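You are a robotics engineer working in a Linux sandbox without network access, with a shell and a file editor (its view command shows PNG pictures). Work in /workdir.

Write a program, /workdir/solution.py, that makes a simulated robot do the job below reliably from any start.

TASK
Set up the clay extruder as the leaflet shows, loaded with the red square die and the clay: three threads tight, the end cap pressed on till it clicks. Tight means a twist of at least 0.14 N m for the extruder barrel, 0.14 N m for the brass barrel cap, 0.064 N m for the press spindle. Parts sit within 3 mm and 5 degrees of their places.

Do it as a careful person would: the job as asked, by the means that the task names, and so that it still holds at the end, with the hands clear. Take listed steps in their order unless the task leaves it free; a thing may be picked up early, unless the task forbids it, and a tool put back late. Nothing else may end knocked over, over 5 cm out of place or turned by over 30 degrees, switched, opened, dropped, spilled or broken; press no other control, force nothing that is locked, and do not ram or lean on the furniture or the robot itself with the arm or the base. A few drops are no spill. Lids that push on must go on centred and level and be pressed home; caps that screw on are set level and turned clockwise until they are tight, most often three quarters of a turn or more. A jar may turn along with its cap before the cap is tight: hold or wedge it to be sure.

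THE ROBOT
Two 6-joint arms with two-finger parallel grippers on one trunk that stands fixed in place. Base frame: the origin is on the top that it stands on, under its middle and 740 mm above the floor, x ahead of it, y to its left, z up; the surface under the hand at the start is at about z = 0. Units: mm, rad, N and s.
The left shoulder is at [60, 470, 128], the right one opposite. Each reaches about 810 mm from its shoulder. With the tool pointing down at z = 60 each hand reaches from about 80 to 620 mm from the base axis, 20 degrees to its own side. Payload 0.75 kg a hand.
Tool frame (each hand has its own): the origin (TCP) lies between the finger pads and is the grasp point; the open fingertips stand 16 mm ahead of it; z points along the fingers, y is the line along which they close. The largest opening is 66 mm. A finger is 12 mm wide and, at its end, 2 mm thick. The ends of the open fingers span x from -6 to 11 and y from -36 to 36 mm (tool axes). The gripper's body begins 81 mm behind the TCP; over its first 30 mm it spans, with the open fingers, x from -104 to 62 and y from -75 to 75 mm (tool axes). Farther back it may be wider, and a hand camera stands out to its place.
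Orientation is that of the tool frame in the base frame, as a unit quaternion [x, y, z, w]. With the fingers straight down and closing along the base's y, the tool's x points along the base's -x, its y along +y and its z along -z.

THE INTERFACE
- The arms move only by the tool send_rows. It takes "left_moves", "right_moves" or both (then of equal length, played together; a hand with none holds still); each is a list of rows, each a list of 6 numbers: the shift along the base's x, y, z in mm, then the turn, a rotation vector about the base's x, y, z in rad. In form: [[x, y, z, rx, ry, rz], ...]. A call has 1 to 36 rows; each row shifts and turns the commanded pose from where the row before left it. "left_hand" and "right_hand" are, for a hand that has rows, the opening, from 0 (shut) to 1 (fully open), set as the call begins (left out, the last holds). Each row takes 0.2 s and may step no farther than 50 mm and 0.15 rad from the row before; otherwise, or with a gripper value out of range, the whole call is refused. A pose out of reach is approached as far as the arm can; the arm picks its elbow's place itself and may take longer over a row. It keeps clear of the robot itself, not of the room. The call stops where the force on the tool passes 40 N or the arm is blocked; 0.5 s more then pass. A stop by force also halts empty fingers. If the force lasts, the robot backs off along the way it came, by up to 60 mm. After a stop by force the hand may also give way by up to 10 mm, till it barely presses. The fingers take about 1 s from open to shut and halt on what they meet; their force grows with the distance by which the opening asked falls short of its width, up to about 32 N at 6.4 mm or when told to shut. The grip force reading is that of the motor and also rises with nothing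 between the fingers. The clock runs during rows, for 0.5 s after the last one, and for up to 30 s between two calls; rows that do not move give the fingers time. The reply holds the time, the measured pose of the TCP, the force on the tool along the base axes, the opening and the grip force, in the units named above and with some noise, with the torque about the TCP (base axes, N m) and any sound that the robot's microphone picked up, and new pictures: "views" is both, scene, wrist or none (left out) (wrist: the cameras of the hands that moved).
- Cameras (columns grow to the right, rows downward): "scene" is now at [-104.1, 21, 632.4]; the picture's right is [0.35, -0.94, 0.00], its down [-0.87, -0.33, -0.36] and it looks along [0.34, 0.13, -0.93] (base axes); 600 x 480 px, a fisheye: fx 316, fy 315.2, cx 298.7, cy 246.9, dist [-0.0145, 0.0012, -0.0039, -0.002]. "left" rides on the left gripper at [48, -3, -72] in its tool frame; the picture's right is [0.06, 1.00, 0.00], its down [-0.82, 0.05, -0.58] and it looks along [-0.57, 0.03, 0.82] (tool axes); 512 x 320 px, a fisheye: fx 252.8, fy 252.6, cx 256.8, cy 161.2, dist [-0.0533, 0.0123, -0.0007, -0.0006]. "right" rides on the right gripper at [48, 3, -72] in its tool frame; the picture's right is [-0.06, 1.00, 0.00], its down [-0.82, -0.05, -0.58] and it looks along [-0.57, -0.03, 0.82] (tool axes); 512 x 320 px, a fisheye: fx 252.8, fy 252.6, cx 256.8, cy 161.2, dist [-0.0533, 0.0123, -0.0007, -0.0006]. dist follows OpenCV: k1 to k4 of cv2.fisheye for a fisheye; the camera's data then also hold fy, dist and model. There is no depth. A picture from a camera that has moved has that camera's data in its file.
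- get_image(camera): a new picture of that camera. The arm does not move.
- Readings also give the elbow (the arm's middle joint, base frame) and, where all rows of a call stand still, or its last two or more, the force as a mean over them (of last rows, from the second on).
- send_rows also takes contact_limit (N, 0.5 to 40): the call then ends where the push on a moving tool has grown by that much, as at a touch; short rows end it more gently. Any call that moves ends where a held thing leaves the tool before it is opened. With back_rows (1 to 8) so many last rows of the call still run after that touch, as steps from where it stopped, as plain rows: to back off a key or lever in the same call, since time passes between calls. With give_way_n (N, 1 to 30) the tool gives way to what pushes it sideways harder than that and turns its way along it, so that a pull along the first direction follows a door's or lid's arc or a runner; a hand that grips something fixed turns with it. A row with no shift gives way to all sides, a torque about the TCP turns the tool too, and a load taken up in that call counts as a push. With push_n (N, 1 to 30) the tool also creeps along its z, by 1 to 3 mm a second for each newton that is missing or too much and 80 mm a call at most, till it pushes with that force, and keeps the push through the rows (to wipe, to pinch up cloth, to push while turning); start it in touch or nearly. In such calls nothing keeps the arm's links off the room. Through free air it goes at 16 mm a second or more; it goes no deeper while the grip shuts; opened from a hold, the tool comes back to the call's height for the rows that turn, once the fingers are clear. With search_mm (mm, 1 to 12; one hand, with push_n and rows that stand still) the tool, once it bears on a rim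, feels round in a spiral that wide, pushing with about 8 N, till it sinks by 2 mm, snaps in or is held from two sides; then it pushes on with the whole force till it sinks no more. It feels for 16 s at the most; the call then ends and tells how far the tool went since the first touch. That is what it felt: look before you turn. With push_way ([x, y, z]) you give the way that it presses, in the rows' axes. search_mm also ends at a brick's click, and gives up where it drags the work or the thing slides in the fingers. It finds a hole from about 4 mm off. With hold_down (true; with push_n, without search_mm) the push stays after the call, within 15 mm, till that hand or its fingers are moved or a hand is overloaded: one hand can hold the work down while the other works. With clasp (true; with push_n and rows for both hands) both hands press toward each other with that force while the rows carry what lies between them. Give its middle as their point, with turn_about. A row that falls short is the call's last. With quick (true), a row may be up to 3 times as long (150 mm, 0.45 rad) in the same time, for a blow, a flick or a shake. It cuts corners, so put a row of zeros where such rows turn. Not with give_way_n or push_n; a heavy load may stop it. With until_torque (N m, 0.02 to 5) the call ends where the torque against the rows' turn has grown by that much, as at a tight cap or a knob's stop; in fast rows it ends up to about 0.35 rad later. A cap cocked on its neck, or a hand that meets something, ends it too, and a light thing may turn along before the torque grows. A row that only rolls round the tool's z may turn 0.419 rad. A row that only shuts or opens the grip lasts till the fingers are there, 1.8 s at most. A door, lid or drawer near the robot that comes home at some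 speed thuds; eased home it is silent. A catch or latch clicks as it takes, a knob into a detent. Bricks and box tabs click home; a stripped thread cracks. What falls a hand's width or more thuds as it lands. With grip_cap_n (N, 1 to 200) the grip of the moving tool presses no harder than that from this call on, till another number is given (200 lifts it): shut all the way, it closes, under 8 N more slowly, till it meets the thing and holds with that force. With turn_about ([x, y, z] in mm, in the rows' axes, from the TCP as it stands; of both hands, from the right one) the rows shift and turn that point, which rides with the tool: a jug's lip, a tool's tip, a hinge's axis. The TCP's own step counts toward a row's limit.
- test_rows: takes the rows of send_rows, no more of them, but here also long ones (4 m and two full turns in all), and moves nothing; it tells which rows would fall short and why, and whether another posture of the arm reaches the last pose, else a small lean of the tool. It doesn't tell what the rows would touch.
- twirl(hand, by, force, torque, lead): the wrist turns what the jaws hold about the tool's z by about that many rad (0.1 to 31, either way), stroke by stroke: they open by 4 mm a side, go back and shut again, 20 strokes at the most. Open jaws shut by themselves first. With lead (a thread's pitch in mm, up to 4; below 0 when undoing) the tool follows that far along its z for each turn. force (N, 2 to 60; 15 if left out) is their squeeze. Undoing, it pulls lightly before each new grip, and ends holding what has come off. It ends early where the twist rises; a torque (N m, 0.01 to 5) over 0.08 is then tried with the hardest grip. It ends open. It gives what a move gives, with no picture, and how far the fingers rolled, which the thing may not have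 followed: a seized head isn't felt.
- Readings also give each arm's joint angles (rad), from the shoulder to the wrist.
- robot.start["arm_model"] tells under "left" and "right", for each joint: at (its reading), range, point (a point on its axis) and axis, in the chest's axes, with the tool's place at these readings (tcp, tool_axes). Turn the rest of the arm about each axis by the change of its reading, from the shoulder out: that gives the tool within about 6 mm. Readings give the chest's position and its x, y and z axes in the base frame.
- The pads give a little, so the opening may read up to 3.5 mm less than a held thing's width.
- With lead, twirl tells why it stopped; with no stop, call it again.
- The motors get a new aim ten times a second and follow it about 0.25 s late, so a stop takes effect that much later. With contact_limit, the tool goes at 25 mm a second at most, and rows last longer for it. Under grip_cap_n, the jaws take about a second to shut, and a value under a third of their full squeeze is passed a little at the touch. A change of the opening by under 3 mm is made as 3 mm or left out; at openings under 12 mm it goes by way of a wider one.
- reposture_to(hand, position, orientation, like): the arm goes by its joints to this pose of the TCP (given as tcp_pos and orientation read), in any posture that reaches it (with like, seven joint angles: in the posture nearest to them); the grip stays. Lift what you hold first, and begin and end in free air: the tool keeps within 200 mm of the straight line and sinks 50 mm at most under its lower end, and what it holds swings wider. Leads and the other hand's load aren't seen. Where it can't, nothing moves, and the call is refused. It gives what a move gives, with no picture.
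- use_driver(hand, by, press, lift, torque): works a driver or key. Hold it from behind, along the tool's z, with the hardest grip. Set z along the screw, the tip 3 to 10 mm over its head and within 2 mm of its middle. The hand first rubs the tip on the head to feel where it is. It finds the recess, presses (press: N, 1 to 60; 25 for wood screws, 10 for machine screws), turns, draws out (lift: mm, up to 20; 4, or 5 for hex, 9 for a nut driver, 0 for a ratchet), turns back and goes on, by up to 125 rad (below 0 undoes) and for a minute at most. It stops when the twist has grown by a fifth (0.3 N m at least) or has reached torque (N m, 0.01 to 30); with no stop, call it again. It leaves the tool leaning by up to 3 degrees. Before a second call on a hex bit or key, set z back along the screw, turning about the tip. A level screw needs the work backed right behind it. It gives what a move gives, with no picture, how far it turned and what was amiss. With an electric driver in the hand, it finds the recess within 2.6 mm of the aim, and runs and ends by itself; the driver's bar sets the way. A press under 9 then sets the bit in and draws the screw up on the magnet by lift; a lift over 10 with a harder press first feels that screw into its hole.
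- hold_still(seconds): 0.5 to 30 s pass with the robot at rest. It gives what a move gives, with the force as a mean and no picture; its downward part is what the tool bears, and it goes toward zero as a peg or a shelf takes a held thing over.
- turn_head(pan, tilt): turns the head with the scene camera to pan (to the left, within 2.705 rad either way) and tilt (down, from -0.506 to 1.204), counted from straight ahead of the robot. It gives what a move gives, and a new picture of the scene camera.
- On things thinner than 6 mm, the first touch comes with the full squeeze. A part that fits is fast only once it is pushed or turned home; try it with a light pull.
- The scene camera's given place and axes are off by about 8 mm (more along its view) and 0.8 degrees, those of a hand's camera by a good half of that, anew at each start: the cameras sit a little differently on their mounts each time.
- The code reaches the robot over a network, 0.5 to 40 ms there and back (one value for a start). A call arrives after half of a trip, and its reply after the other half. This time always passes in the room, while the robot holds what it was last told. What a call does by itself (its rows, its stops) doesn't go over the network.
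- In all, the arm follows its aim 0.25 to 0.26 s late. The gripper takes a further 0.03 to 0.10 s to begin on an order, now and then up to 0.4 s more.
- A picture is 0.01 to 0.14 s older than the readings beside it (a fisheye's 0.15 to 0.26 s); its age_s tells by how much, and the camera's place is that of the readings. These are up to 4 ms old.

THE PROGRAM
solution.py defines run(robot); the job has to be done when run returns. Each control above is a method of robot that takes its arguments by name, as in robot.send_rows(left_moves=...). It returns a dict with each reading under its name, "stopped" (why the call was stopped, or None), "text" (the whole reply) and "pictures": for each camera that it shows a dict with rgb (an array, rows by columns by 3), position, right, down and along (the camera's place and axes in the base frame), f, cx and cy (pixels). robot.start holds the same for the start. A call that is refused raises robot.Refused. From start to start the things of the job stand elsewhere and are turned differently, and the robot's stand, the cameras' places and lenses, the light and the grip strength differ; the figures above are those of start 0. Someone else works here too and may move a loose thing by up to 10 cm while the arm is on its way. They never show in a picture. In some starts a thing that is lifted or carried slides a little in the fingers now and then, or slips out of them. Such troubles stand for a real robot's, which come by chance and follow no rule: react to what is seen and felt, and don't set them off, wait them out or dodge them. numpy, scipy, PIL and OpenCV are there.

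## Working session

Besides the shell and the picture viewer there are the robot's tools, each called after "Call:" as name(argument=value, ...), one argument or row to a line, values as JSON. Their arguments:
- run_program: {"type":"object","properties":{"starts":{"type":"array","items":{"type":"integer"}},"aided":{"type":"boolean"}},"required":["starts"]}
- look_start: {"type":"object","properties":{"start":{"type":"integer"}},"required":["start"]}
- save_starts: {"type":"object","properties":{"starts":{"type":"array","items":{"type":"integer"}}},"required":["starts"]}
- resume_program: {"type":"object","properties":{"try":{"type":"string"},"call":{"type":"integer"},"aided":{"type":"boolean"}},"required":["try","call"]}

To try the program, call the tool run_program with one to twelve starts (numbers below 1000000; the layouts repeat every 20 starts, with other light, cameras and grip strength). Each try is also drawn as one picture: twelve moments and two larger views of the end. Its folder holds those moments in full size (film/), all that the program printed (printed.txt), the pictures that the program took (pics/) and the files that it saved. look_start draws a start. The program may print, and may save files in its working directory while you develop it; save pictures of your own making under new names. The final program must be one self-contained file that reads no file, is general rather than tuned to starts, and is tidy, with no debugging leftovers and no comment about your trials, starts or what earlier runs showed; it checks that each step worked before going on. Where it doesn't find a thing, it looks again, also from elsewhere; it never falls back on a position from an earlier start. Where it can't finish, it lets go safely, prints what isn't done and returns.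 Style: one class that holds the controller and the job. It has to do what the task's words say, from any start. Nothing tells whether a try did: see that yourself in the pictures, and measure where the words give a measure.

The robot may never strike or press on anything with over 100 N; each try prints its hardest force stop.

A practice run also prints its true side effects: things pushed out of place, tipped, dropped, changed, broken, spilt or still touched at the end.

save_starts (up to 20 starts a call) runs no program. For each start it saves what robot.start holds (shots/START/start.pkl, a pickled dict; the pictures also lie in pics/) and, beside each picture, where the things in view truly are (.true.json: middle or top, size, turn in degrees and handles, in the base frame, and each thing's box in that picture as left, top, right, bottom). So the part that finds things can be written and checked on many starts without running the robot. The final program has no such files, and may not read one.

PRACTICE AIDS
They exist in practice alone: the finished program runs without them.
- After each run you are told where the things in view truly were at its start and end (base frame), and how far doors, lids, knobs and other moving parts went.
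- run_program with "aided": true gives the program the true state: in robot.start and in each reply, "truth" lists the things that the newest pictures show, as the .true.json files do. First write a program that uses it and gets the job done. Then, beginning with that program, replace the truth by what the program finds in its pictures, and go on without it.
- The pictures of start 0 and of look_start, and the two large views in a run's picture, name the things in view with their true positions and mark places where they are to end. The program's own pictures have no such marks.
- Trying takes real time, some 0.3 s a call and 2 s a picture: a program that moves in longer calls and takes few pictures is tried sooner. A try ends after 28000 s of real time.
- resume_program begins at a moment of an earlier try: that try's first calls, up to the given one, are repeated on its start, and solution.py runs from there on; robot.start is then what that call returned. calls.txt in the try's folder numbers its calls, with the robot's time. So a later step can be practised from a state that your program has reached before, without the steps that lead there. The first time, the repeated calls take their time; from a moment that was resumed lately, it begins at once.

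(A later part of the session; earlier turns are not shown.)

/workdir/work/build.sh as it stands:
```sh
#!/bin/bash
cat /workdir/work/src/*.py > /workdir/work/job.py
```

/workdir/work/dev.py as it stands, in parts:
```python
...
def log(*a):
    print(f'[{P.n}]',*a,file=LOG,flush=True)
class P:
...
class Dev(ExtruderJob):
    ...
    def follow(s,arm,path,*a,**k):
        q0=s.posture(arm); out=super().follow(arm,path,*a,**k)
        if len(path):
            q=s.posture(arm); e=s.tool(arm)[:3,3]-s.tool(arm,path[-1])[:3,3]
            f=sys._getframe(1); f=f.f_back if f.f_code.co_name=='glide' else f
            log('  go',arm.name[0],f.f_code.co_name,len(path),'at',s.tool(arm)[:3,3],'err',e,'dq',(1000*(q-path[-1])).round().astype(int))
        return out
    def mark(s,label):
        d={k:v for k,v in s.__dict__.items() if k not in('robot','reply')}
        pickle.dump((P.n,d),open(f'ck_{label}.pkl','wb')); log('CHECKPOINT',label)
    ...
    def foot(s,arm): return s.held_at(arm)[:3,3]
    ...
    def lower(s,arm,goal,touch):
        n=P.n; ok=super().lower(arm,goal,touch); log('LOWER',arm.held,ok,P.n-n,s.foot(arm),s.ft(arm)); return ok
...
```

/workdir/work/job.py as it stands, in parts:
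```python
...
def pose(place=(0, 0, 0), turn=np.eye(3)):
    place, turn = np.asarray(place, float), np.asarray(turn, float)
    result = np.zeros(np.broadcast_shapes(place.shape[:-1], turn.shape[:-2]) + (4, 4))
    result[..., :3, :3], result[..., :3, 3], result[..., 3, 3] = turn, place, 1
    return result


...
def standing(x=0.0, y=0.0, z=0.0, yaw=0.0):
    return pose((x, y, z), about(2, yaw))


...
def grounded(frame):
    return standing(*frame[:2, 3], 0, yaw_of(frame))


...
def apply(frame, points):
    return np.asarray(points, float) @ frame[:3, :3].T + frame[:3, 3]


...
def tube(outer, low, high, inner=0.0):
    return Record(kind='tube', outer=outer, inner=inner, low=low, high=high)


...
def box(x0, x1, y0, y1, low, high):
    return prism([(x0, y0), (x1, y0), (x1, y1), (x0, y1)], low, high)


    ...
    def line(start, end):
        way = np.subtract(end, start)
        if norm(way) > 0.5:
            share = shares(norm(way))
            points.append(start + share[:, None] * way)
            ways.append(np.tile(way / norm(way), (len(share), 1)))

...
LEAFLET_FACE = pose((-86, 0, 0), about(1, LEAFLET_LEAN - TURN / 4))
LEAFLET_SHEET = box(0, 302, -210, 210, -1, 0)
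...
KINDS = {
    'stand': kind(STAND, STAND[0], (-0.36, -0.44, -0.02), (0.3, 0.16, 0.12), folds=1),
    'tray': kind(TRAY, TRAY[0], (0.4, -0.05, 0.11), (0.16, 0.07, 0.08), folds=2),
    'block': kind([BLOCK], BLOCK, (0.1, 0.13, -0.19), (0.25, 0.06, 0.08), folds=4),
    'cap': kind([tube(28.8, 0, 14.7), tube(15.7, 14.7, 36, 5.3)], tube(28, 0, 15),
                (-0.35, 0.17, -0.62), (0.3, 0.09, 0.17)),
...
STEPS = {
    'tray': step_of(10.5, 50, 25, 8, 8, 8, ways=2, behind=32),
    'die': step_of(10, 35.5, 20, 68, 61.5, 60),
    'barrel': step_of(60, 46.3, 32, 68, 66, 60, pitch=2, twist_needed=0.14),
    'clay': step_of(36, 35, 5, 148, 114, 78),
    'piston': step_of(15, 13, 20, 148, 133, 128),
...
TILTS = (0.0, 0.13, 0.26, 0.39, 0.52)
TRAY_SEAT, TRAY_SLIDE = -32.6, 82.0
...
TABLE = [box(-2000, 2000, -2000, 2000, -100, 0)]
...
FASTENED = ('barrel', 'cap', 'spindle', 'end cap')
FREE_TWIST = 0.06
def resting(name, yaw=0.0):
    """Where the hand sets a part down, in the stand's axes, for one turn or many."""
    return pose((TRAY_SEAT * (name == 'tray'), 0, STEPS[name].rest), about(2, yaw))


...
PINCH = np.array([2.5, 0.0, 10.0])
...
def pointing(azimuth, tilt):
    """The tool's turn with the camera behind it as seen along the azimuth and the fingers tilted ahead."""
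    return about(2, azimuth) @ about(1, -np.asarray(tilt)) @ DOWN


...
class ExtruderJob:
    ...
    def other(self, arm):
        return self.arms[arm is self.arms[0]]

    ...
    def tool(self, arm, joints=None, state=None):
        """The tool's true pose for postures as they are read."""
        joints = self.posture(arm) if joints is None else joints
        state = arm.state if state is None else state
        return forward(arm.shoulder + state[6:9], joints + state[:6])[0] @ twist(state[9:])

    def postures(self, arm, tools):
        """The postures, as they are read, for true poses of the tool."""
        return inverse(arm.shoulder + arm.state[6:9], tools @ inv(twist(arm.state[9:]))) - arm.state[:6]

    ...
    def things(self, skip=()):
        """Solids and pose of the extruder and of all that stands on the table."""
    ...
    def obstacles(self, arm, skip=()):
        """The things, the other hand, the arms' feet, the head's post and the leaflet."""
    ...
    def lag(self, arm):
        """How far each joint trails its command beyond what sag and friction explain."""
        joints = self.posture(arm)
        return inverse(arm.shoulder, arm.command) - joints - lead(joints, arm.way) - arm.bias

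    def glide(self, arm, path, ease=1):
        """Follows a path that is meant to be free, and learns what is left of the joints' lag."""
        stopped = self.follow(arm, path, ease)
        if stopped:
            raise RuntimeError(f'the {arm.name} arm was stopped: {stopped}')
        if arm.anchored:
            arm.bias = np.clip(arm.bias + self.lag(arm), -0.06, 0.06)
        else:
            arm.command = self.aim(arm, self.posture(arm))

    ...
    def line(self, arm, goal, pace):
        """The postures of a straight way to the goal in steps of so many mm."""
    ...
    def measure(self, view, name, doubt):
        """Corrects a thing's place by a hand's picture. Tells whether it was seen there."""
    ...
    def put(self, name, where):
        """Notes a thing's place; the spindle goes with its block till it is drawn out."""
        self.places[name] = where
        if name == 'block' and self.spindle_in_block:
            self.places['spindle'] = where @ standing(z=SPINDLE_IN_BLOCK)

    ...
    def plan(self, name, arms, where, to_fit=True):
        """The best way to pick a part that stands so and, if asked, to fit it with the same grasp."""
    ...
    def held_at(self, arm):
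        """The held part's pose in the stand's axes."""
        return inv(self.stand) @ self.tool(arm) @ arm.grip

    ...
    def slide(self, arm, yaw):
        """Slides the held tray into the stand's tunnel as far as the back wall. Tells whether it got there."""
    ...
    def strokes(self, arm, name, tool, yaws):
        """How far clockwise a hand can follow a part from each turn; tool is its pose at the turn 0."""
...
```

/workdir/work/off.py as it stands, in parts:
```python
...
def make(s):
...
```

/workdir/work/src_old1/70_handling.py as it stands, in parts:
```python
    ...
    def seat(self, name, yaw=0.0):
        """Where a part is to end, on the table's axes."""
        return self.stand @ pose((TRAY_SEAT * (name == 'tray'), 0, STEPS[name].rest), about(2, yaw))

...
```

```bash
cd /workdir/work; export OMP_NUM_THREADS=1 OPENBLAS_NUM_THREADS=1
cat > ed.py <<'E'
import glob
def rep(old,new,count=1):
    hits=[(f,open(f).read()) for f in sorted(glob.glob('/workdir/work/src/*.py'))]
    hits=[(f,s) for f,s in hits if old in s]
    assert sum(s.count(old) for f,s in hits)==count,(old,[(f,s.count(old)) for f,s in hits])
    for f,s in hits: open(f,'w').write(s.replace(old,new))
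E
python - <<'E'
from ed import rep
rep("""box(-25.4, 23.8, -37.7, -27.5, 8, 50), tube(41, 50, 60, 12.8), tube(22.8, 60, 68, 18.7)]""",
"""box(-25.4, 23.8, -37.7, -27.5, 8, 50), box(35, 42.6, -25.8, 25.8, 8, 21),
          tube(41, 50, 60, 12.8), tube(22.8, 60, 68, 18.7)]""")
rep("TRAY_SEAT, TRAY_SLIDE = -32.6, 82.0","TRAY_SEAT, TRAY_SLIDE = -30.3, 84.0")
rep("return 0.5, 0.5, 3, 0.02, 0.02, 0.1 if KINDS[name].folds else 1e-4",
    "return 0.5, 0.5, 3 if name == 'die' else 0.7, 0.015, 0.015, 0.1 if KINDS[name].folds else 1e-4")
rep("""TILTS = (0.0, 0.13, 0.26, 0.39, 0.52)
""","""TILTS = (0.0, 0.13, 0.26, 0.39, 0.52, -0.26, -0.45)
""")
rep("""TABLE = [box(-2000, 2000, -2000, 2000, -100, 0)]
""","""TABLE = [box(-2000, 2000, -2000, 2000, -100, 0)]
BEYOND_WORK_AREA = [box(-900, 900, -900, -640, 0, 900), box(440, 900, -900, 900, 0, 900),
                    box(320, 440, -900, 900, 0, 120)]
""")
rep("height = step.tips + 7.4 * np.cos(tilt) + 6.8 * np.sin(tilt)",
    "height = step.tips + max(7.4 * np.cos(tilt) + 6.8 * np.sin(tilt), 6.2 * np.cos(tilt) - 3.1 * np.sin(tilt))")
rep("common = 2.5 * tilt + 0.05","common = tilt_cost(tilt) + 0.05")
rep("best = np.argmax(strokes.max(1) - 1.7 * np.array(TILTS))","best = np.argmax(strokes.max(1) - 0.7 * tilt_cost(np.array(TILTS)))")
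rep('''def raised(frames, height):''','''def tilt_cost(tilt):
    """What a tilt of the tool costs; tilted back, its camera sees heights badly."""
    return np.maximum(2.5 * tilt, -5 * tilt)


def raised(frames, height):''')
rep("for _ in range(10):\n            plan = self.plan(name, arms","for _ in range(20):\n            plan = self.plan(name, arms")
# other hand
rep('''        """The things, the other hand, the arms' feet, the head's post and the leaflet."""
        found = self.things(skip) + [
            ([tube(105, -20, 400)], pose(self.tool(self.other(arm))[:3, 3])),''',
'''        """The things, the other hand as it is parked, the arms' feet, the head's post, the leaflet and the walls."""
        found = self.things(skip) + [
            (ROUND_HAND, pose(self.other(arm).home[:3, 3])),''')
rep('''        if self.leaflet is not None:
            found += [([LEAFLET_SHEET], self.leaflet @ LEAFLET_FACE), ([box(0, 96, -210, 210, 0, 150)], self.leaflet)]
''','''        if self.stand is not None:
            found += [([LEAFLET_SHEET], self.leaflet @ LEAFLET_FACE), ([box(0, 96, -210, 210, 0, 150)], self.leaflet),
                      (BEYOND_WORK_AREA, self.stand)]
''')
rep("obstacles = self.obstacles(arm) + [(TABLE, pose())]","obstacles = self.obstacles(arm) + [(TABLE, pose()), (ROUND_HAND, pose(self.tool(self.other(arm))[:3, 3]))]")
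rep("""

def forward(shoulder, joints):""","""ROUND_HAND = [tube(105, -20, 400)]


def forward(shoulder, joints):""")
rep("goal = self.postures(arm, pose((300, 400 * arm.side, 240), pointing(-0.3 * arm.side, 0)))","goal = self.postures(arm, arm.home)")
rep("anchored=False, held=None, grip=None, shunned=[])","home=pose((300, 400 * side, 240), pointing(-0.3 * side, 0)),\n                     anchored=False, held=None, grip=None, shunned=[])")
rep("result = slid if slid.found > same.found + 0.05 else same","result = slid if slid.merit > same.merit + 0.03 else same")
# lower
rep("if height + deeper < rest + 1.4:","if height + deeper < rest + np.clip((touch - rest) / 2, 1.4, 3.3):")
# threads
rep("        self.fastened = set()\n","        self.wound = {}\n        self.fastened = set()\n")
rep('''    def regrip(self, arm, height):''','''    def tug(self, arm):
        """Makes sure by a light pull that the held part's thread has caught."""
        before = self.held_at(arm)[2, 3]
        self.follow(arm, self.line(arm, raised(self.tool(arm), 9), 3))
        if self.held_at(arm)[2, 3] > before + 4.5:
            raise RuntimeError(f'the thread of the {arm.held} has not caught')

    def regrip(self, arm, height):''')
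rep("turned, wary_till, felt = 0.0, 0.0, [FREE_TWIST] * 3","turned, wary_till, felt = self.wound.get(name, 0.0), 0.0, [FREE_TWIST] * 3")
rep("""            if stroke < small / 2:
                yaw, stroke""","""            if stroke < small / 2:
                if name not in self.wound:
                    self.tug(arm)
                self.wound[name] = min(turned, length - 1.2)
                yaw, stroke""")
rep("""        if not (self.slide(arm, yaw) if name == 'tray' else self.lower(arm, resting(name, yaw), step.touch)):
            raise RuntimeError(f'the {name} does not go in')
""","""        if name not in self.wound:
            if not (self.slide(arm, yaw) if name == 'tray' else self.lower(arm, resting(name, yaw), step.touch)):
                raise RuntimeError(f'the {name} does not go in')
""")
rep("""            del self.places[name]
            raise RuntimeError(f'the {name} is not seen on the extruder')""","""            self.forget(name)
            raise RuntimeError(f'the {name} is not seen on the extruder')""")
rep("""        if abs(off[:3]).max() < 1.8 and norm(off[3:]) < 0.055 and (name in self.fastened or name not in FASTENED):
            self.fitted[name] = seen if name == 'tray' else seat @ standing(yaw=off[5])
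""","""        askew = name in ('tray', 'die') and (abs(off) > (1.8, 1.8, 4.8, 0.06, 0.06, 0.05)).any()
        if not askew and (name in self.fastened or name not in FASTENED):
            self.fitted[name] = seen if name == 'tray' else seat @ standing(yaw=off[5] * (name != 'wheel'))
""")
rep("""            self.refuted.append((subject, self.places.pop(subject)))
            self.places.pop(name, None)
""","""            self.forget(subject)
""")
rep("""        if not mounted:
            self.put(subject, grounded(self.places[subject]))
""","""        if not mounted:
            self.put(subject, grounded(self.places[subject]))
        if subject != name and not self.measure(view, name, IN_BLOCK):
            self.spindle_in_block = False
            self.forget(name)
            raise RuntimeError('the spindle is not in its block')
""")
rep("""SPINDLE_IN_BLOCK = 6.0
""","""SPINDLE_IN_BLOCK = 6.0
IN_BLOCK = (0.4, 0.4, 0.2, 0.03, 0.03, 0.1)
""")
rep('''    def find_leaflet(self, view):''','''    def forget(self, name):
        """Drops the place of a thing that was not seen there, unless it is fast on the extruder."""
        if name not in (*self.wound, *self.fastened):
            self.refuted.append((name, self.places.pop(name)))
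        if name == 'block' and self.spindle_in_block:
            del self.places['spindle']

    def find_leaflet(self, view):''')
rep("""            if norm((at - seat)[:2, 3]) < 6 and at[2, 3] < seat[2, 3] + 2:
""","""            seated = norm((at - seat)[:2, 3]) < 6 and at[2, 3] < seat[2, 3] + 2
            if name in self.wound or (seated and not STEPS[name].pitch):
""")
E
./build.sh; python -c "import job"; ls ../runs/027_start100/ck_*; grep -E "ADVANCE" ../runs/027_start10[06]/log.txt
```

```text
../runs/027_start100/ck_110.pkl
../runs/027_start100/ck_132.pkl
../runs/027_start100/ck_165.pkl
../runs/027_start100/ck_192.pkl
../runs/027_start100/ck_211.pkl
../runs/027_start100/ck_230.pkl
../runs/027_start100/ck_259.pkl
../runs/027_start100/ck_344.pkl
../runs/027_start100/ck_39.pkl
../runs/027_start100/ck_394.pkl
../runs/027_start100/ck_442.pkl
../runs/027_start100/ck_445.pkl
../runs/027_start100/ck_483.pkl
../runs/027_start100/ck_523.pkl
../runs/027_start100/ck_552.pkl
../runs/027_start100/ck_653.pkl
../runs/027_start100/ck_766.pkl
../runs/027_start100/ck_793.pkl
../runs/027_start100/ck_87.pkl
../runs/027_start100/ck_88.pkl
../runs/027_start100/log.txt:[39] ADVANCE tray t 76.8
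../runs/027_start100/log.txt:[87] ADVANCE tray t 172.0
../runs/027_start100/log.txt:[88] ADVANCE tray t 173.3
../runs/027_start100/log.txt:[110] ADVANCE tray t 213.4
../runs/027_start100/log.txt:[132] ADVANCE tray t 249.5
../runs/027_start100/log.txt:[165] ADVANCE tray t 295.5
../runs/027_start100/log.txt:[192] ADVANCE tray t 324.0
../runs/027_start100/log.txt:[211] ADVANCE tray t 341.6
../runs/027_start100/log.txt:[230] ADVANCE die t 359.4
../runs/027_start100/log.txt:[259] ADVANCE barrel t 400.8
../runs/027_start100/log.txt:[344] ADVANCE barrel t 586.3
../runs/027_start100/log.txt:[394] ADVANCE barrel t 668.7
../runs/027_start100/log.txt:[442] ADVANCE barrel t 761.9
../runs/027_start100/log.txt:[445] ADVANCE barrel t 768.2
../runs/027_start100/log.txt:[483] ADVANCE clay t 818.1
../runs/027_start100/log.txt:[523] ADVANCE piston t 880.1
../runs/027_start100/log.txt:[552] ADVANCE cap t 922.9
../runs/027_start100/log.txt:[653] ADVANCE spindle t 1132.7
../runs/027_start100/log.txt:[766] ADVANCE wheel t 1376.5
../runs/027_start100/log.txt:[793] ADVANCE end cap t 1416.2
../runs/027_start106/log.txt:[39] ADVANCE tray t 80.0
../runs/027_start106/log.txt:[51] ADVANCE tray t 96.8
../runs/027_start106/log.txt:[81] ADVANCE die t 145.8
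../runs/027_start106/log.txt:[114] ADVANCE barrel t 190.8
../runs/027_start106/log.txt:[197] ADVANCE barrel t 370.3
../runs/027_start106/log.txt:[244] ADVANCE barrel t 445.0
../runs/027_start106/log.txt:[283] ADVANCE barrel t 513.7
../runs/027_start106/log.txt:[331] ADVANCE barrel t 605.3
../runs/027_start106/log.txt:[334] ADVANCE barrel t 611.7
../runs/027_start106/log.txt:[374] ADVANCE barrel t 671.3
../runs/027_start106/log.txt:[422] ADVANCE barrel t 762.4
../runs/027_start106/log.txt:[425] ADVANCE clay t 768.6
../runs/027_start106/log.txt:[452] ADVANCE clay t 806.5
../runs/027_start106/log.txt:[481] ADVANCE piston t 846.6
../runs/027_start106/log.txt:[510] ADVANCE piston t 888.3
../runs/027_start106/log.txt:[536] ADVANCE piston t 922.6
../runs/027_start106/log.txt:[558] ADVANCE piston t 957.8
../runs/027_start106/log.txt:[572] ADVANCE piston t 977.1
../runs/027_start106/log.txt:[610] ADVANCE piston t 1037.8
../runs/027_start106/log.txt:[643] ADVANCE piston t 1084.5
../runs/027_start106/log.txt:[653] ADVANCE cap t 1100.6
../runs/027_start106/log.txt:[732] ADVANCE spindle t 1272.6
../runs/027_start106/log.txt:[836] ADVANCE wheel t 1506.2
../runs/027_start106/log.txt:[864] ADVANCE end cap t 1550.3
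```

```bash
cd /workdir/work; export OMP_NUM_THREADS=1 OPENBLAS_NUM_THREADS=1
python - <<'E'
from ed import rep
rep("arm.bias = np.clip(arm.bias + self.lag(arm), -0.06, 0.06)","arm.bias = np.clip(arm.bias + self.gain(arm) * self.lag(arm), -0.06, 0.06)")
s=open('dev.py').read()
s=s.replace("    def mark(s,label):","""    G=[1.0]
    def gain(s,arm): return s.G[0]
    def settle(s,arm,goal,point=PINCH,tolerance=0.8):
        s.G[0]=(1.0,0.7,0.45)[P.n%3]; n=P.n; super().settle(arm,goal,point,tolerance)
        miss=apply(goal,point)-(s.tool(arm)@pose(point))[:3,3]
        log(' SETTLE',s.G[0],tolerance,P.n-n,round(norm(miss[:2]),2),round(miss[2],2)); s.G[0]=1.0
    def tug(s,arm):
        z=s.foot(arm)
        try: super().tug(arm)
        finally: log('TUG',arm.held,z,s.foot(arm))
    def mark(s,label):""")
open('dev.py','w').write(s)
E
./build.sh; python - <<'E'
from off import *
for s in (8,12,5):
    j=make(s); t=time.time()
    print(s,[(n,round(j.plan(n,j.arms,j.places[n]).cost,1)) for n in STEPS if n in j.places],round(time.time()-t,1))
E
cp -r src src_old3
```

```text
8 [('tray', np.float64(0.5)), ('die', np.float64(0.0)), ('barrel', np.float64(0.4)), ('clay', np.float64(0.0)), ('piston', np.float64(0.0)), ('cap', np.float64(2.6)), ('spindle', np.float64(1.6)), ('wheel', np.float64(3.0)), ('end cap', np.float64(0.4))] 3.9
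12 [('tray', np.float64(5.8)), ('die', np.float64(0.0)), ('barrel', np.float64(0.4)), ('clay', np.float64(0.0)), ('piston', np.float64(1.0)), ('cap', np.float64(3.6)), ('spindle', np.float64(1.1)), ('wheel', np.float64(1.5)), ('end cap', np.float64(2.8))] 4.2
5 [('tray', np.float64(1.9)), ('die', np.float64(0.0)), ('barrel', np.float64(0.8)), ('clay', np.float64(0.7)), ('piston', np.float64(0.0)), ('cap', np.float64(0.4)), ('spindle', np.float64(1.3)), ('wheel', np.float64(0.7)), ('end cap', np.float64(1.3))] 3.8
```

Call:
run_program(
  starts=[112,113,114,115,116,117,118,119,103,104,108,110],
  aided=true,
)

```text
start 112: the program ran to its end; ended at 1235 s after 682 calls; force stops 0; side effects: none; picture: runs/030_start112/film.png
truly, at the start (base frame, mm): catch tray middle [199.0, 175.0, 9.0], turned -89.0 degrees; square die middle [-26.0, 134.0, 9.0], turned -45.0 degrees; terracotta clay roll middle [368.0, 217.0, 25.0], turned 88.0 degrees; piston middle [334.0, -210.0, 16.0], turned 96.0 degrees; hand wheel middle [382.0, -100.0, 7.0], turned -177.0 degrees; extruder barrel middle [73.0, 98.0, 44.0], turned 97.0 degrees; brass barrel cap middle [40.0, -250.0, 18.0], turned 80.0 degrees; press spindle middle [185.0, -84.0, 51.0], turned -102.0 degrees; end cap middle [191.0, -329.0, 8.0], turned -41.0 degrees; leaflet middle [503.0, 179.0, 133.0], turned -88.0 degrees; spindle block middle [185.0, -84.0, 16.0], turned -102.0 degrees; round die middle [150.0, 280.0, 9.0], turned -90.0 degrees; triangle die middle [150.0, 420.0, 9.0], turned -90.0 degrees
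truly, at the end (base frame, mm): catch tray middle [220.0, 79.0, 17.0], turned -89.0 degrees; hand wheel middle [250.0, 80.0, 235.0], turned -149.0 degrees; extruder barrel middle [250.0, 80.0, 104.0], turned -148.0 degrees; brass barrel cap middle [250.0, 80.0, 157.0], turned 11.0 degrees; press spindle middle [250.0, 80.0, 207.0], turned -89.0 degrees; end cap middle [250.0, 80.0, 250.0], turned -139.0 degrees; triangle die middle [150.0, 420.0, 9.0], turned -90.0 degrees; round die middle [150.0, 280.0, 9.0], turned -90.0 degrees; leaflet middle [503.0, 179.0, 133.0], turned -88.0 degrees; spindle block middle [185.0, -84.0, 16.0], turned -102.0 degrees; celadon glaze jar middle [610.0, 580.0, 43.0], turned -110.0 degrees
The extruder is set up.

start 113: the program ran to its end; ended at 1181 s after 617 calls; force stops 0; side effects: none; picture: runs/030_start113/film.png
truly, at the start (base frame, mm): catch tray middle [201.0, 178.0, 9.0], turned -71.0 degrees; square die middle [338.0, 277.0, 9.0], turned -174.0 degrees; terracotta clay roll middle [403.0, 461.0, 25.0], turned -6.0 degrees; piston middle [110.0, 263.0, 16.0], turned -22.0 degrees; hand wheel middle [239.0, -273.0, 7.0], turned 18.0 degrees; extruder barrel middle [301.0, 371.0, 44.0], turned 155.0 degrees; brass barrel cap middle [107.0, -174.0, 18.0], turned 24.0 degrees; press spindle middle [345.0, -29.0, 51.0], turned -114.0 degrees; end cap middle [285.0, -104.0, 8.0], turned -154.0 degrees; spindle block middle [345.0, -29.0, 16.0], turned -114.0 degrees; round die middle [200.0, 280.0, 9.0], turned -90.0 degrees; leaflet middle [566.0, 76.0, 133.0], turned -87.0 degrees; triangle die middle [200.0, 420.0, 9.0], turned -90.0 degrees
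truly, at the end (base frame, mm): catch tray middle [270.0, 79.0, 17.0], turned 90.0 degrees; hand wheel middle [110.0, -69.0, 7.0], turned 45.0 degrees; extruder barrel middle [300.0, 80.0, 104.0], turned -169.0 degrees; brass barrel cap middle [300.0, 80.0, 157.0], turned 120.0 degrees; press spindle middle [300.0, 80.0, 207.0], turned -98.0 degrees; end cap middle [285.0, -104.0, 8.0], turned -154.0 degrees; triangle die middle [200.0, 420.0, 9.0], turned -90.0 degrees; round die middle [200.0, 280.0, 9.0], turned -90.0 degrees; spindle block middle [344.0, -29.0, 16.0], turned -114.0 degrees; leaflet middle [566.0, 76.0, 133.0], turned -87.0 degrees
Not done: wheel, end cap.

start 114: the program ran to its end; ended at 1191 s after 613 calls; force stops 0; side effects: ex wheel is still touched; picture: runs/030_start114/film.png
truly, at the start (base frame, mm): catch tray middle [427.0, 250.0, 9.0], turned -118.0 degrees; square die middle [309.0, 288.0, 9.0], turned 111.0 degrees; terracotta clay roll middle [88.0, 303.0, 25.0], turned -44.0 degrees; piston middle [132.0, 144.0, 16.0], turned -58.0 degrees; hand wheel middle [278.0, -322.0, 7.0], turned -15.0 degrees; extruder barrel middle [467.0, 75.0, 44.0], turned -144.0 degrees; brass barrel cap middle [433.0, -257.0, 18.0], turned 149.0 degrees; press spindle middle [400.0, -46.0, 51.0], turned -97.0 degrees; end cap middle [315.0, -8.0, 8.0], turned 141.0 degrees; spindle block middle [400.0, -46.0, 16.0], turned -97.0 degrees; round die middle [250.0, 280.0, 9.0], turned -90.0 degrees; leaflet middle [630.0, 66.0, 133.0], turned -93.0 degrees; triangle die middle [250.0, 420.0, 9.0], turned -90.0 degrees
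truly, at the end (base frame, mm): catch tray middle [320.0, 79.0, 17.0], turned -90.0 degrees; hand wheel middle [292.0, -397.0, 224.0], turned -28.0 degrees; extruder barrel middle [350.0, 80.0, 104.0], turned -78.0 degrees; brass barrel cap middle [350.0, 80.0, 157.0], turned 90.0 degrees; press spindle middle [350.0, 80.0, 207.0], turned -44.0 degrees; end cap middle [315.0, -8.0, 8.0], turned 141.0 degrees; triangle die middle [250.0, 420.0, 9.0], turned -90.0 degrees; round die middle [250.0, 280.0, 9.0], turned -90.0 degrees; spindle block middle [400.0, -46.0, 16.0], turned -97.0 degrees
Not done: wheel, end cap.

start 115: the program ran to its end; ended at 1125 s after 593 calls; force stops 0; side effects: none; picture: runs/030_start115/film.png
truly, at the start (base frame, mm): catch tray middle [378.0, 391.0, 9.0], turned 99.0 degrees; square die middle [232.0, -94.0, 9.0], turned 53.0 degrees; terracotta clay roll middle [268.0, 257.0, 25.0], turned -159.0 degrees; piston middle [382.0, 109.0, 16.0], turned 4.0 degrees; hand wheel middle [253.0, -252.0, 7.0], turned -5.0 degrees; extruder barrel middle [-24.0, 122.0, 44.0], turned -60.0 degrees; brass barrel cap middle [278.0, 150.0, 18.0], turned -42.0 degrees; press spindle middle [372.0, -97.0, 51.0], turned -87.0 degrees; end cap middle [146.0, -39.0, 8.0], turned 58.0 degrees; spindle block middle [372.0, -97.0, 16.0], turned -87.0 degrees; leaflet middle [560.0, 61.0, 133.0], turned -91.0 degrees; triangle die middle [200.0, 370.0, 9.0], turned -90.0 degrees; round die middle [200.0, 230.0, 9.0], turned -90.0 degrees; celadon glaze jar middle [660.0, 530.0, 43.0], turned -110.0 degrees
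truly, at the end (base frame, mm): catch tray middle [270.0, 29.0, 17.0], turned 90.0 degrees; square die middle [301.0, 31.0, 73.0], turned 89.0 degrees; terracotta clay roll middle [268.0, 257.0, 25.0], turned -159.0 degrees; piston middle [382.0, 109.0, 16.0], turned 4.0 degrees; hand wheel middle [253.0, -252.0, 7.0], turned -5.0 degrees; extruder barrel middle [-24.0, 122.0, 44.0], turned -60.0 degrees; brass barrel cap middle [278.0, 150.0, 18.0], turned -42.0 degrees; press spindle middle [372.0, -97.0, 51.0], turned -87.0 degrees; end cap middle [146.0, -39.0, 8.0], turned 58.0 degrees; triangle die middle [200.0, 370.0, 9.0], turned -90.0 degrees; round die middle [200.0, 230.0, 9.0], turned -90.0 degrees; spindle block middle [372.0, -97.0, 16.0], turned -87.0 degrees; celadon glaze jar middle [660.0, 530.0, 43.0], turned -110.0 degrees
Not done: die, barrel, clay, piston, cap, spindle, wheel, end cap.

start 116: the program ran to its end; ended at 1314 s after 759 calls; force stops 0; side effects: none; picture: runs/030_start116/film.png
truly, at the start (base frame, mm): catch tray middle [132.0, -1.0, 9.0], turned -6.0 degrees; square die middle [498.0, 105.0, 9.0], turned -171.0 degrees; terracotta clay roll middle [320.0, 211.0, 25.0], turned -53.0 degrees; piston middle [339.0, -371.0, 16.0], turned -75.0 degrees; hand wheel middle [258.0, -234.0, 7.0], turned 161.0 degrees; extruder barrel middle [443.0, 241.0, 44.0], turned 93.0 degrees; brass barrel cap middle [158.0, -266.0, 18.0], turned -102.0 degrees; press spindle middle [263.0, -125.0, 51.0], turned -99.0 degrees; end cap middle [206.0, 47.0, 8.0], turned 148.0 degrees; round die middle [250.0, 180.0, 9.0], turned -90.0 degrees; spindle block middle [263.0, -125.0, 16.0], turned -99.0 degrees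; triangle die middle [250.0, 320.0, 9.0], turned -90.0 degrees; leaflet middle [643.0, -73.0, 133.0], turned -88.0 degrees
truly, at the end (base frame, mm): catch tray middle [320.0, -21.0, 17.0], turned -90.0 degrees; terracotta clay roll middle [350.0, -19.0, 103.0], turned -70.0 degrees; hand wheel middle [350.0, -20.0, 235.0], turned 141.0 degrees; extruder barrel middle [350.0, -20.0, 104.0], turned 94.0 degrees; brass barrel cap middle [350.0, -20.0, 157.0], turned -70.0 degrees; press spindle middle [350.0, -20.0, 207.0], turned -101.0 degrees; end cap middle [350.0, -20.0, 250.0], turned 137.0 degrees; triangle die middle [250.0, 320.0, 9.0], turned -90.0 degrees; round die middle [250.0, 180.0, 9.0], turned -90.0 degrees; spindle block middle [263.0, -126.0, 16.0], turned -99.0 degrees
The extruder is set up.

start 117: the program ran to its end; ended at 1656 s after 939 calls; force stops 0; side effects: none; picture: runs/030_start117/film.png
truly, at the start (base frame, mm): catch tray middle [328.0, 171.0, 9.0], turned 88.0 degrees; square die middle [126.0, 319.0, 9.0], turned 9.0 degrees; terracotta clay roll middle [189.0, 236.0, 25.0], turned -87.0 degrees; piston middle [437.0, 39.0, 16.0], turned 4.0 degrees; hand wheel middle [405.0, -325.0, 7.0], turned 58.0 degrees; extruder barrel middle [448.0, 362.0, 44.0], turned 23.0 degrees; brass barrel cap middle [163.0, -255.0, 18.0], turned 155.0 degrees; press spindle middle [256.0, -25.0, 51.0], turned -92.0 degrees; end cap middle [422.0, -246.0, 8.0], turned -175.0 degrees; spindle block middle [256.0, -25.0, 16.0], turned -92.0 degrees; leaflet middle [600.0, 90.0, 133.0], turned -88.0 degrees; round die middle [250.0, 280.0, 9.0], turned -90.0 degrees; triangle die middle [250.0, 420.0,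 9.0], turned -90.0 degrees
truly, at the end (base frame, mm): catch tray middle [320.0, 79.0, 17.0], turned 90.0 degrees; hand wheel middle [350.0, 80.0, 235.0], turned 42.0 degrees; extruder barrel middle [350.0, 80.0, 104.0], turned 70.0 degrees; brass barrel cap middle [350.0, 80.0, 157.0], turned 135.0 degrees; press spindle middle [350.0, 80.0, 207.0], turned 45.0 degrees; end cap middle [350.0, 80.0, 250.0], turned -116.0 degrees; triangle die middle [250.0, 420.0, 9.0], turned -90.0 degrees; round die middle [250.0, 280.0, 9.0], turned -90.0 degrees; spindle block middle [256.0, -25.0, 16.0], turned -92.0 degrees
The extruder is set up.

start 118: the program ran to its end; ended at 1188 s after 649 calls; force stops 0; side effects: none; picture: runs/030_start118/film.png
truly, at the start (base frame, mm): catch tray middle [183.0, 89.0, 9.0], turned -5.0 degrees; square die middle [150.0, 237.0, 9.0], turned 116.0 degrees; terracotta clay roll middle [446.0, 229.0, 25.0], turned -147.0 degrees; piston middle [136.0, -119.0, 16.0], turned 165.0 degrees; hand wheel middle [478.0, -120.0, 7.0], turned 112.0 degrees; extruder barrel middle [407.0, 351.0, 44.0], turned 38.0 degrees; brass barrel cap middle [291.0, -167.0, 18.0], turned 80.0 degrees; press spindle middle [378.0, -65.0, 51.0], turned -109.0 degrees; end cap middle [254.0, -300.0, 8.0], turned 96.0 degrees; spindle block middle [378.0, -65.0, 16.0], turned -109.0 degrees; round die middle [250.0, 280.0, 9.0], turned -90.0 degrees; leaflet middle [629.0, 69.0, 133.0], turned -90.0 degrees; triangle die middle [250.0, 420.0, 9.0], turned -90.0 degrees
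truly, at the end (base frame, mm): catch tray middle [320.0, 79.0, 17.0], turned 90.0 degrees; hand wheel middle [350.0, 80.0, 235.0], turned 68.0 degrees; extruder barrel middle [350.0, 80.0, 104.0], turned 94.0 degrees; brass barrel cap middle [350.0, 80.0, 157.0], turned 156.0 degrees; press spindle middle [350.0, 80.0, 207.0], turned -50.0 degrees; end cap middle [350.0, 80.0, 250.0], turned -65.0 degrees; spindle block middle [379.0, -65.0, 16.0], turned -109.0 degrees; leaflet middle [629.0, 69.0, 133.0], turned -90.0 degrees; round die middle [250.0, 280.0, 9.0], turned -90.0 degrees
The extruder is set up.

start 119: the program ran to its end; ended at 1133 s after 616 calls; force stops 0; side effects: none; picture: runs/030_start119/film.png
truly, at the start (base frame, mm): catch tray middle [322.0, 140.0, 9.0], turned -87.0 degrees; square die middle [198.0, 87.0, 9.0], turned 42.0 degrees; terracotta clay roll middle [158.0, 308.0, 25.0], turned 118.0 degrees; piston middle [90.0, -156.0, 16.0], turned 155.0 degrees; hand wheel middle [317.0, -225.0, 7.0], turned 105.0 degrees; extruder barrel middle [434.0, 191.0, 44.0], turned 1.0 degrees; brass barrel cap middle [177.0, -18.0, 18.0], turned -144.0 degrees; press spindle middle [370.0, -87.0, 51.0], turned -119.0 degrees; end cap middle [135.0, -322.0, 8.0], turned -20.0 degrees; spindle block middle [370.0, -87.0, 16.0], turned -119.0 degrees; round die middle [250.0, 230.0, 9.0], turned -90.0 degrees; triangle die middle [250.0, 370.0, 9.0], turned -90.0 degrees; leaflet middle [624.0, -77.0, 133.0], turned -80.0 degrees
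truly, at the end (base frame, mm): catch tray middle [320.0, 29.0, 17.0], turned -90.0 degrees; piston middle [350.0, 30.0, 144.0], turned 127.0 degrees; hand wheel middle [350.0, 30.0, 235.0], turned 19.0 degrees; extruder barrel middle [350.0, 30.0, 104.0], turned 60.0 degrees; brass barrel cap middle [350.0, 30.0, 157.0], turned -67.0 degrees; press spindle middle [350.0, 30.0, 207.0], turned -101.0 degrees; end cap middle [350.0, 30.0, 250.0], turned 102.0 degrees; triangle die middle [250.0, 370.0, 9.0], turned -90.0 degrees; round die middle [250.0, 230.0, 9.0], turned -90.0 degrees; spindle block middle [370.0, -88.0, 16.0], turned -119.0 degrees
The extruder is set up.

start 103: the program ran to its end; ended at 1651 s after 906 calls; force stops 1, the hardest at 48 N; side effects: none; picture: runs/030_start103/film.png
truly, at the start (base frame, mm): catch tray middle [188.0, 175.0, 9.0], turned 18.0 degrees; square die middle [391.0, 212.0, 9.0], turned -61.0 degrees; terracotta clay roll middle [454.0, 61.0, 25.0], turned 78.0 degrees; piston middle [169.0, -58.0, 16.0], turned 50.0 degrees; hand wheel middle [490.0, -275.0, 7.0], turned -99.0 degrees; extruder barrel middle [454.0, 408.0, 44.0], turned 38.0 degrees; brass barrel cap middle [141.0, -322.0, 18.0], turned -40.0 degrees; press spindle middle [400.0, -35.0, 51.0], turned -120.0 degrees; end cap middle [436.0, -165.0, 8.0], turned -2.0 degrees; spindle block middle [400.0, -35.0, 16.0], turned -120.0 degrees; leaflet middle [639.0, 129.0, 133.0], turned -88.0 degrees; round die middle [250.0, 280.0, 9.0], turned -90.0 degrees; triangle die middle [250.0, 420.0, 9.0], turned -90.0 degrees
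truly, at the end (base frame, mm): catch tray middle [320.0, 80.0, 17.0], turned 90.0 degrees; hand wheel middle [490.0, -275.0, 7.0], turned -99.0 degrees; extruder barrel middle [350.0, 80.0, 104.0], turned 77.0 degrees; brass barrel cap middle [350.0, 80.0, 157.0], turned -154.0 degrees; press spindle middle [350.0, 80.0, 213.0], turned -71.0 degrees; end cap middle [436.0, -165.0, 8.0], turned -2.0 degrees; triangle die middle [250.0, 420.0, 9.0], turned -90.0 degrees; round die middle [250.0, 280.0, 9.0], turned -90.0 degrees; spindle block middle [400.0, -35.0, 16.0], turned -120.0 degrees
Not done: spindle, wheel, end cap.

start 104: the program ran to its end; ended at 1079 s after 563 calls; force stops 0; side effects: none; picture: runs/030_start104/film.png
truly, at the start (base frame, mm): catch tray middle [285.0, 173.0, 9.0], turned 17.0 degrees; square die middle [377.0, 193.0, 9.0], turned -54.0 degrees; terracotta clay roll middle [459.0, 300.0, 25.0], turned 59.0 degrees; piston middle [407.0, 96.0, 16.0], turned 14.0 degrees; hand wheel middle [350.0, -329.0, 7.0], turned -8.0 degrees; extruder barrel middle [43.0, 106.0, 44.0], turned 166.0 degrees; brass barrel cap middle [134.0, -65.0, 18.0], turned 89.0 degrees; press spindle middle [250.0, -147.0, 51.0], turned -109.0 degrees; end cap middle [114.0, -291.0, 8.0], turned 61.0 degrees; spindle block middle [250.0, -147.0, 16.0], turned -109.0 degrees; round die middle [200.0, 180.0, 9.0], turned -90.0 degrees; leaflet middle [608.0, 5.0, 133.0], turned -88.0 degrees; triangle die middle [200.0, 320.0, 9.0], turned -90.0 degrees
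truly, at the end (base frame, mm): catch tray middle [270.0, -21.0, 17.0], turned 90.0 degrees; piston middle [300.0, -21.0, 144.0], turned -6.0 degrees; hand wheel middle [300.0, -20.0, 235.0], turned -3.0 degrees; extruder barrel middle [300.0, -20.0, 104.0], turned -109.0 degrees; brass barrel cap middle [300.0, -20.0, 157.0], turned 154.0 degrees; press spindle middle [300.0, -20.0, 207.0], turned -65.0 degrees; end cap middle [300.0, -20.0, 250.0], turned 75.0 degrees; triangle die middle [200.0, 320.0, 9.0], turned -90.0 degrees; round die middle [200.0, 180.0, 9.0], turned -90.0 degrees; spindle block middle [249.0, -148.0, 16.0], turned -109.0 degrees; celadon glaze jar middle [660.0, 480.0, 43.0], turned -110.0 degrees
The extruder is set up.

start 108: the program ran to its end; ended at 810 s after 454 calls; force stops 1, the hardest at 40 N; side effects: none; picture: runs/030_start108/film.png
truly, at the start (base frame, mm): catch tray middle [271.0, 225.0, 9.0], turned -16.0 degrees; square die middle [112.0, 350.0, 9.0], turned -125.0 degrees; terracotta clay roll middle [34.0, 114.0, 25.0], turned -25.0 degrees; piston middle [107.0, 203.0, 16.0], turned -167.0 degrees; hand wheel middle [117.0, -265.0, 7.0], turned 73.0 degrees; extruder barrel middle [308.0, 449.0, 44.0], turned -176.0 degrees; brass barrel cap middle [347.0, -136.0, 18.0], turned 127.0 degrees; press spindle middle [231.0, -104.0, 51.0], turned -90.0 degrees; end cap middle [51.0, -104.0, 8.0], turned -13.0 degrees; leaflet middle [526.0, 94.0, 133.0], turned -86.0 degrees; spindle block middle [231.0, -104.0, 16.0], turned -90.0 degrees; round die middle [150.0, 280.0, 9.0], turned -90.0 degrees; triangle die middle [150.0, 420.0, 9.0], turned -90.0 degrees
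truly, at the end (base frame, mm): catch tray middle [220.0, 79.0, 17.0], turned 90.0 degrees; terracotta clay roll middle [34.0, 114.0, 25.0], turned -25.0 degrees; piston middle [107.0, 203.0, 16.0], turned -167.0 degrees; hand wheel middle [117.0, -265.0, 7.0], turned 73.0 degrees; extruder barrel middle [250.0, 80.0, 109.0], turned -27.0 degrees; brass barrel cap middle [347.0, -136.0, 18.0], turned 127.0 degrees; press spindle middle [231.0, -104.0, 51.0], turned -90.0 degrees; end cap middle [51.0, -104.0, 8.0], turned -13.0 degrees; triangle die middle [150.0, 420.0, 9.0], turned -90.0 degrees; round die middle [150.0, 280.0, 9.0], turned -90.0 degrees; spindle block middle [231.0, -104.0, 16.0], turned -90.0 degrees; celadon glaze jar middle [610.0, 580.0, 43.0], turned -110.0 degrees; leaflet middle [526.0, 94.0, 133.0], turned -86.0 degrees
Not done: barrel, clay, piston, cap, spindle, wheel, end cap.

start 110: the program ran to its end; ended at 1555 s after 796 calls; force stops 0; side effects: ex wheel is still touched; picture: runs/030_start110/film.png
truly, at the start (base frame, mm): catch tray middle [433.0, -44.0, 9.0], turned 164.0 degrees; square die middle [160.0, 245.0, 9.0], turned -97.0 degrees; terracotta clay roll middle [437.0, 242.0, 25.0], turned 41.0 degrees; piston middle [452.0, 115.0, 16.0], turned 172.0 degrees; hand wheel middle [118.0, -123.0, 7.0], turned 128.0 degrees; extruder barrel middle [298.0, 159.0, 44.0], turned -73.0 degrees; brass barrel cap middle [415.0, -299.0, 18.0], turned 70.0 degrees; press spindle middle [290.0, -155.0, 51.0], turned -77.0 degrees; end cap middle [167.0, -21.0, 8.0], turned -100.0 degrees; spindle block middle [290.0, -155.0, 16.0], turned -77.0 degrees; round die middle [250.0, 230.0, 9.0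], turned -90.0 degrees; triangle die middle [250.0, 370.0, 9.0], turned -90.0 degrees; leaflet middle [662.0, 25.0, 133.0], turned -89.0 degrees
truly, at the end (base frame, mm): catch tray middle [320.0, 31.0, 17.0], turned 90.0 degrees; hand wheel middle [288.0, 386.0, 228.0], turned -149.0 degrees; extruder barrel middle [350.0, 30.0, 104.0], turned 12.0 degrees; brass barrel cap middle [350.0, 30.0, 157.0], turned 125.0 degrees; press spindle middle [350.0, 30.0, 207.0], turned -42.0 degrees; end cap middle [361.0, 230.0, 8.0], turned -43.0 degrees; triangle die middle [250.0, 370.0, 9.0], turned -90.0 degrees; round die middle [250.0, 230.0, 9.0], turned -90.0 degrees; spindle block middle [288.0, -157.0, 16.0], turned -77.0 degrees
Not done: wheel, end cap.
```

```bash
cd /workdir/work; P="SETBACK|STOP|Trace" W=130 ./sm 030 112 113 114 115 116 117 118 119 103 104 108 110 | awk '{k=$0; sub(/^\[[0-9]+\] /,"",k); if(k==p) n++; else {if(n) print "   x" n+1; n=0; print} p=k}'; cat ../runs/030*/log.txt | grep SETTLE | awk '{k=$3" "$4; n[k]++; it[k]+=$5; if($5>0){m[k]++; it2[k]+=$5}; if($6>$4) bad[k]++} END{for(k in n) print k,n[k],it2[k]/m[k],bad[k]/m[k]}' | sort
```

```text
== 112
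[164] SETBACK the barrel does not go in < adv install
[406] SETBACK the spindle cannot be gripped where it stands < adv pick take take choose
[623] SETBACK the end cap does not click < adv install press
[628] SETBACK the end cap cannot be fitted as it is held < adv bring
== 113
[480] SETBACK the wheel cannot be gripped where it stands < adv pick take take choose
   x13
== 114
[282] SETBACK the cap cannot be gripped where it stands < adv pick take take choose
[493] SETBACK the wheel does not go down < adv set_aside
[497] SETBACK the wheel cannot be fitted as it is held < adv bring
[512] SETBACK the wheel does not go down < take_stock free_hand set_aside
[516] SETBACK the wheel cannot be fitted as it is held < adv bring
   x2
[534] SETBACK the wheel does not go down < take_stock free_hand set_aside
[538] SETBACK the wheel cannot be fitted as it is held < adv bring
   x2
[555] SETBACK the wheel does not go down < take_stock free_hand set_aside
[559] SETBACK the wheel cannot be fitted as it is held < adv bring
   x2
[583] SETBACK the wheel does not go down < take_stock free_hand set_aside
[587] SETBACK the wheel cannot be fitted as it is held < adv bring
   x2
[612] SETBACK the wheel does not go down < <lambda> free_hand set_aside
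== 115
[111] SETBACK the die cannot be gripped where it stands < adv take take choose
[126] SETBACK the die is not seen on the extruder < take_stock inspect
[168] SETBACK the right arm has no free way < take_stock search look_round travel
   x11
== 116
[115] SETBACK the die is not where it was < adv take take examine
[334] STOP send_rows stopped in row 3 (left hand): the torque grew by the amount asked
== 117
[136] SETBACK the thread of the barrel has not caught < adv install screw screw tug tug
[142] STOP send_rows stopped in row 5 (left hand): the held thing left the tool
[142] SETBACK the left arm was stopped: stopped in row 5 (left hand): the held thing left the tool
[210] SETBACK the barrel does not go in < adv install
[216] STOP send_rows stopped in row 11 (left hand): the held thing left the tool
[216] SETBACK the left arm was stopped: stopped in row 11 (left hand): the held thing left the tool
[286] SETBACK the thread of the barrel has not caught < adv install screw screw tug tug
[294] STOP send_rows stopped in row 2 (left hand): the held thing left the tool
[294] SETBACK the left arm was stopped: stopped in row 2 (left hand): the held thing left the tool
[364] SETBACK the barrel does not go in < adv install
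[560] SETBACK the cap cannot be gripped where it stands < adv pick take take choose
[807] SETBACK the wheel cannot be gripped where it stands < adv pick take take choose
[893] SETBACK the end cap cannot be gripped where it stands < adv pick take take choose
== 118
[482] SETBACK the wheel cannot be gripped where it stands < adv pick take take choose
[493] SETBACK the wheel is not where it was < adv pick take take examine
[586] SETBACK the end cap cannot be gripped where it stands < adv pick take take choose
[647] SETBACK the left arm was stopped: left hand out of reach, approached as far as the arm can < <lambda> park travel glide
== 119
[165] SETBACK the barrel is not where it was < adv pick take take examine
== 103
[55] STOP send_rows stopped in row 10 (left hand): the held thing left the tool
[55] SETBACK the left arm was stopped: stopped in row 10 (left hand): the held thing left the tool
[81] STOP send_rows stopped in row 5 (left hand): the held thing left the tool
[81] SETBACK the left arm was stopped: stopped in row 5 (left hand): the held thing left the tool
[93] SETBACK the tray is not where it was < adv pick take take examine
   x2
[206] SETBACK the barrel is not where it was < adv pick take take examine
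[402] SETBACK the cap cannot be gripped where it stands < adv pick take take choose
[527] SETBACK the thread of the spindle has not caught < adv install screw screw tug tug
   x2
[674] SETBACK the spindle does not go in < adv install
[677] STOP send_rows stopped in row 5 (left hand): the held thing left the tool
[677] SETBACK the left arm was stopped: stopped in row 5 (left hand): the held thing left the tool
[750] SETBACK the thread of the spindle has not caught < adv install screw screw tug tug
[752] STOP send_rows stopped in row 11 (left hand): the held thing left the tool
[752] SETBACK the left arm was stopped: stopped in row 11 (left hand): the held thing left the tool
[757] STOP send_rows stopped in row 4 (left hand): the force on the tool passed its limit at 48 N (the readings are from after the
[757] SETBACK the left arm was stopped: stopped in row 4 (left hand): the force on the tool passed its limit at 48 N (the readings
[831] SETBACK the thread of the spindle has not caught < adv install screw screw tug tug
   x2
== 104
[77] SETBACK the tray is not where it was < adv pick take take examine
== 108
[144] SETBACK the thread of the barrel has not caught < adv install screw screw tug tug
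[150] STOP send_rows stopped in row 5 (left hand): the held thing left the tool
[150] SETBACK the left arm was stopped: stopped in row 5 (left hand): the held thing left the tool
[178] SETBACK the barrel is not where it was < adv pick take take examine
[246] SETBACK the barrel does not go in < adv install
[249] STOP send_rows stopped in row 7 (left hand): the held thing left the tool
[249] SETBACK the left arm was stopped: stopped in row 7 (left hand): the held thing left the tool
[319] SETBACK the barrel does not go in < adv install
[322] STOP send_rows stopped in row 4 (left hand): the force on the tool passed its limit at 40 N (the readings are from after the
[322] SETBACK the left arm was stopped: stopped in row 4 (left hand): the force on the tool passed its limit at 40 N (the readings
[327] STOP send_rows stopped in row 10 (left hand): the held thing left the tool
[327] SETBACK the left arm was stopped: stopped in row 10 (left hand): the held thing left the tool
[399] SETBACK the barrel does not go in < adv install
[405] STOP send_rows stopped in row 10 (left hand): the held thing left the tool
[405] SETBACK the left arm was stopped: stopped in row 10 (left hand): the held thing left the tool
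== 110
[48] SETBACK the end cap is not where it was < adv pick take take examine
[232] STOP send_rows stopped in row 8 (left hand): the held thing left the tool
[232] SETBACK the left arm was stopped: stopped in row 8 (left hand): the held thing left the tool
[550] SETBACK the wheel is not where it was < adv pick take take examine
   x3
[619] SETBACK the wheel does not go in < adv install
   x2
[655] SETBACK the wheel does not go down < take_stock free_hand set_aside
[669] SETBACK the wheel does not go in < adv install
   x2
[698] SETBACK the wheel does not go down < take_stock free_hand set_aside
[712] SETBACK the wheel does not go in < adv install
   x2
[742] SETBACK the wheel does not go down < take_stock free_hand set_aside
[758] SETBACK the wheel does not go in < adv install
   x2
[793] SETBACK the wheel does not go down < <lambda> free_hand set_aside
0.45 0.8 45 4 0.206897
0.45 1.2 138 1.88571 0
0.45 1.5 82 1.82143 0
0.7 0.8 45 3.4375 0.15625
0.7 1.2 127 1.69231 0
0.7 1.5 78 1.75 0
1.0 0.8 48 3.13793 0.0689655
1.0 1.2 149 1.93976 0
1.0 1.5 84 1.59375 0.03125
```

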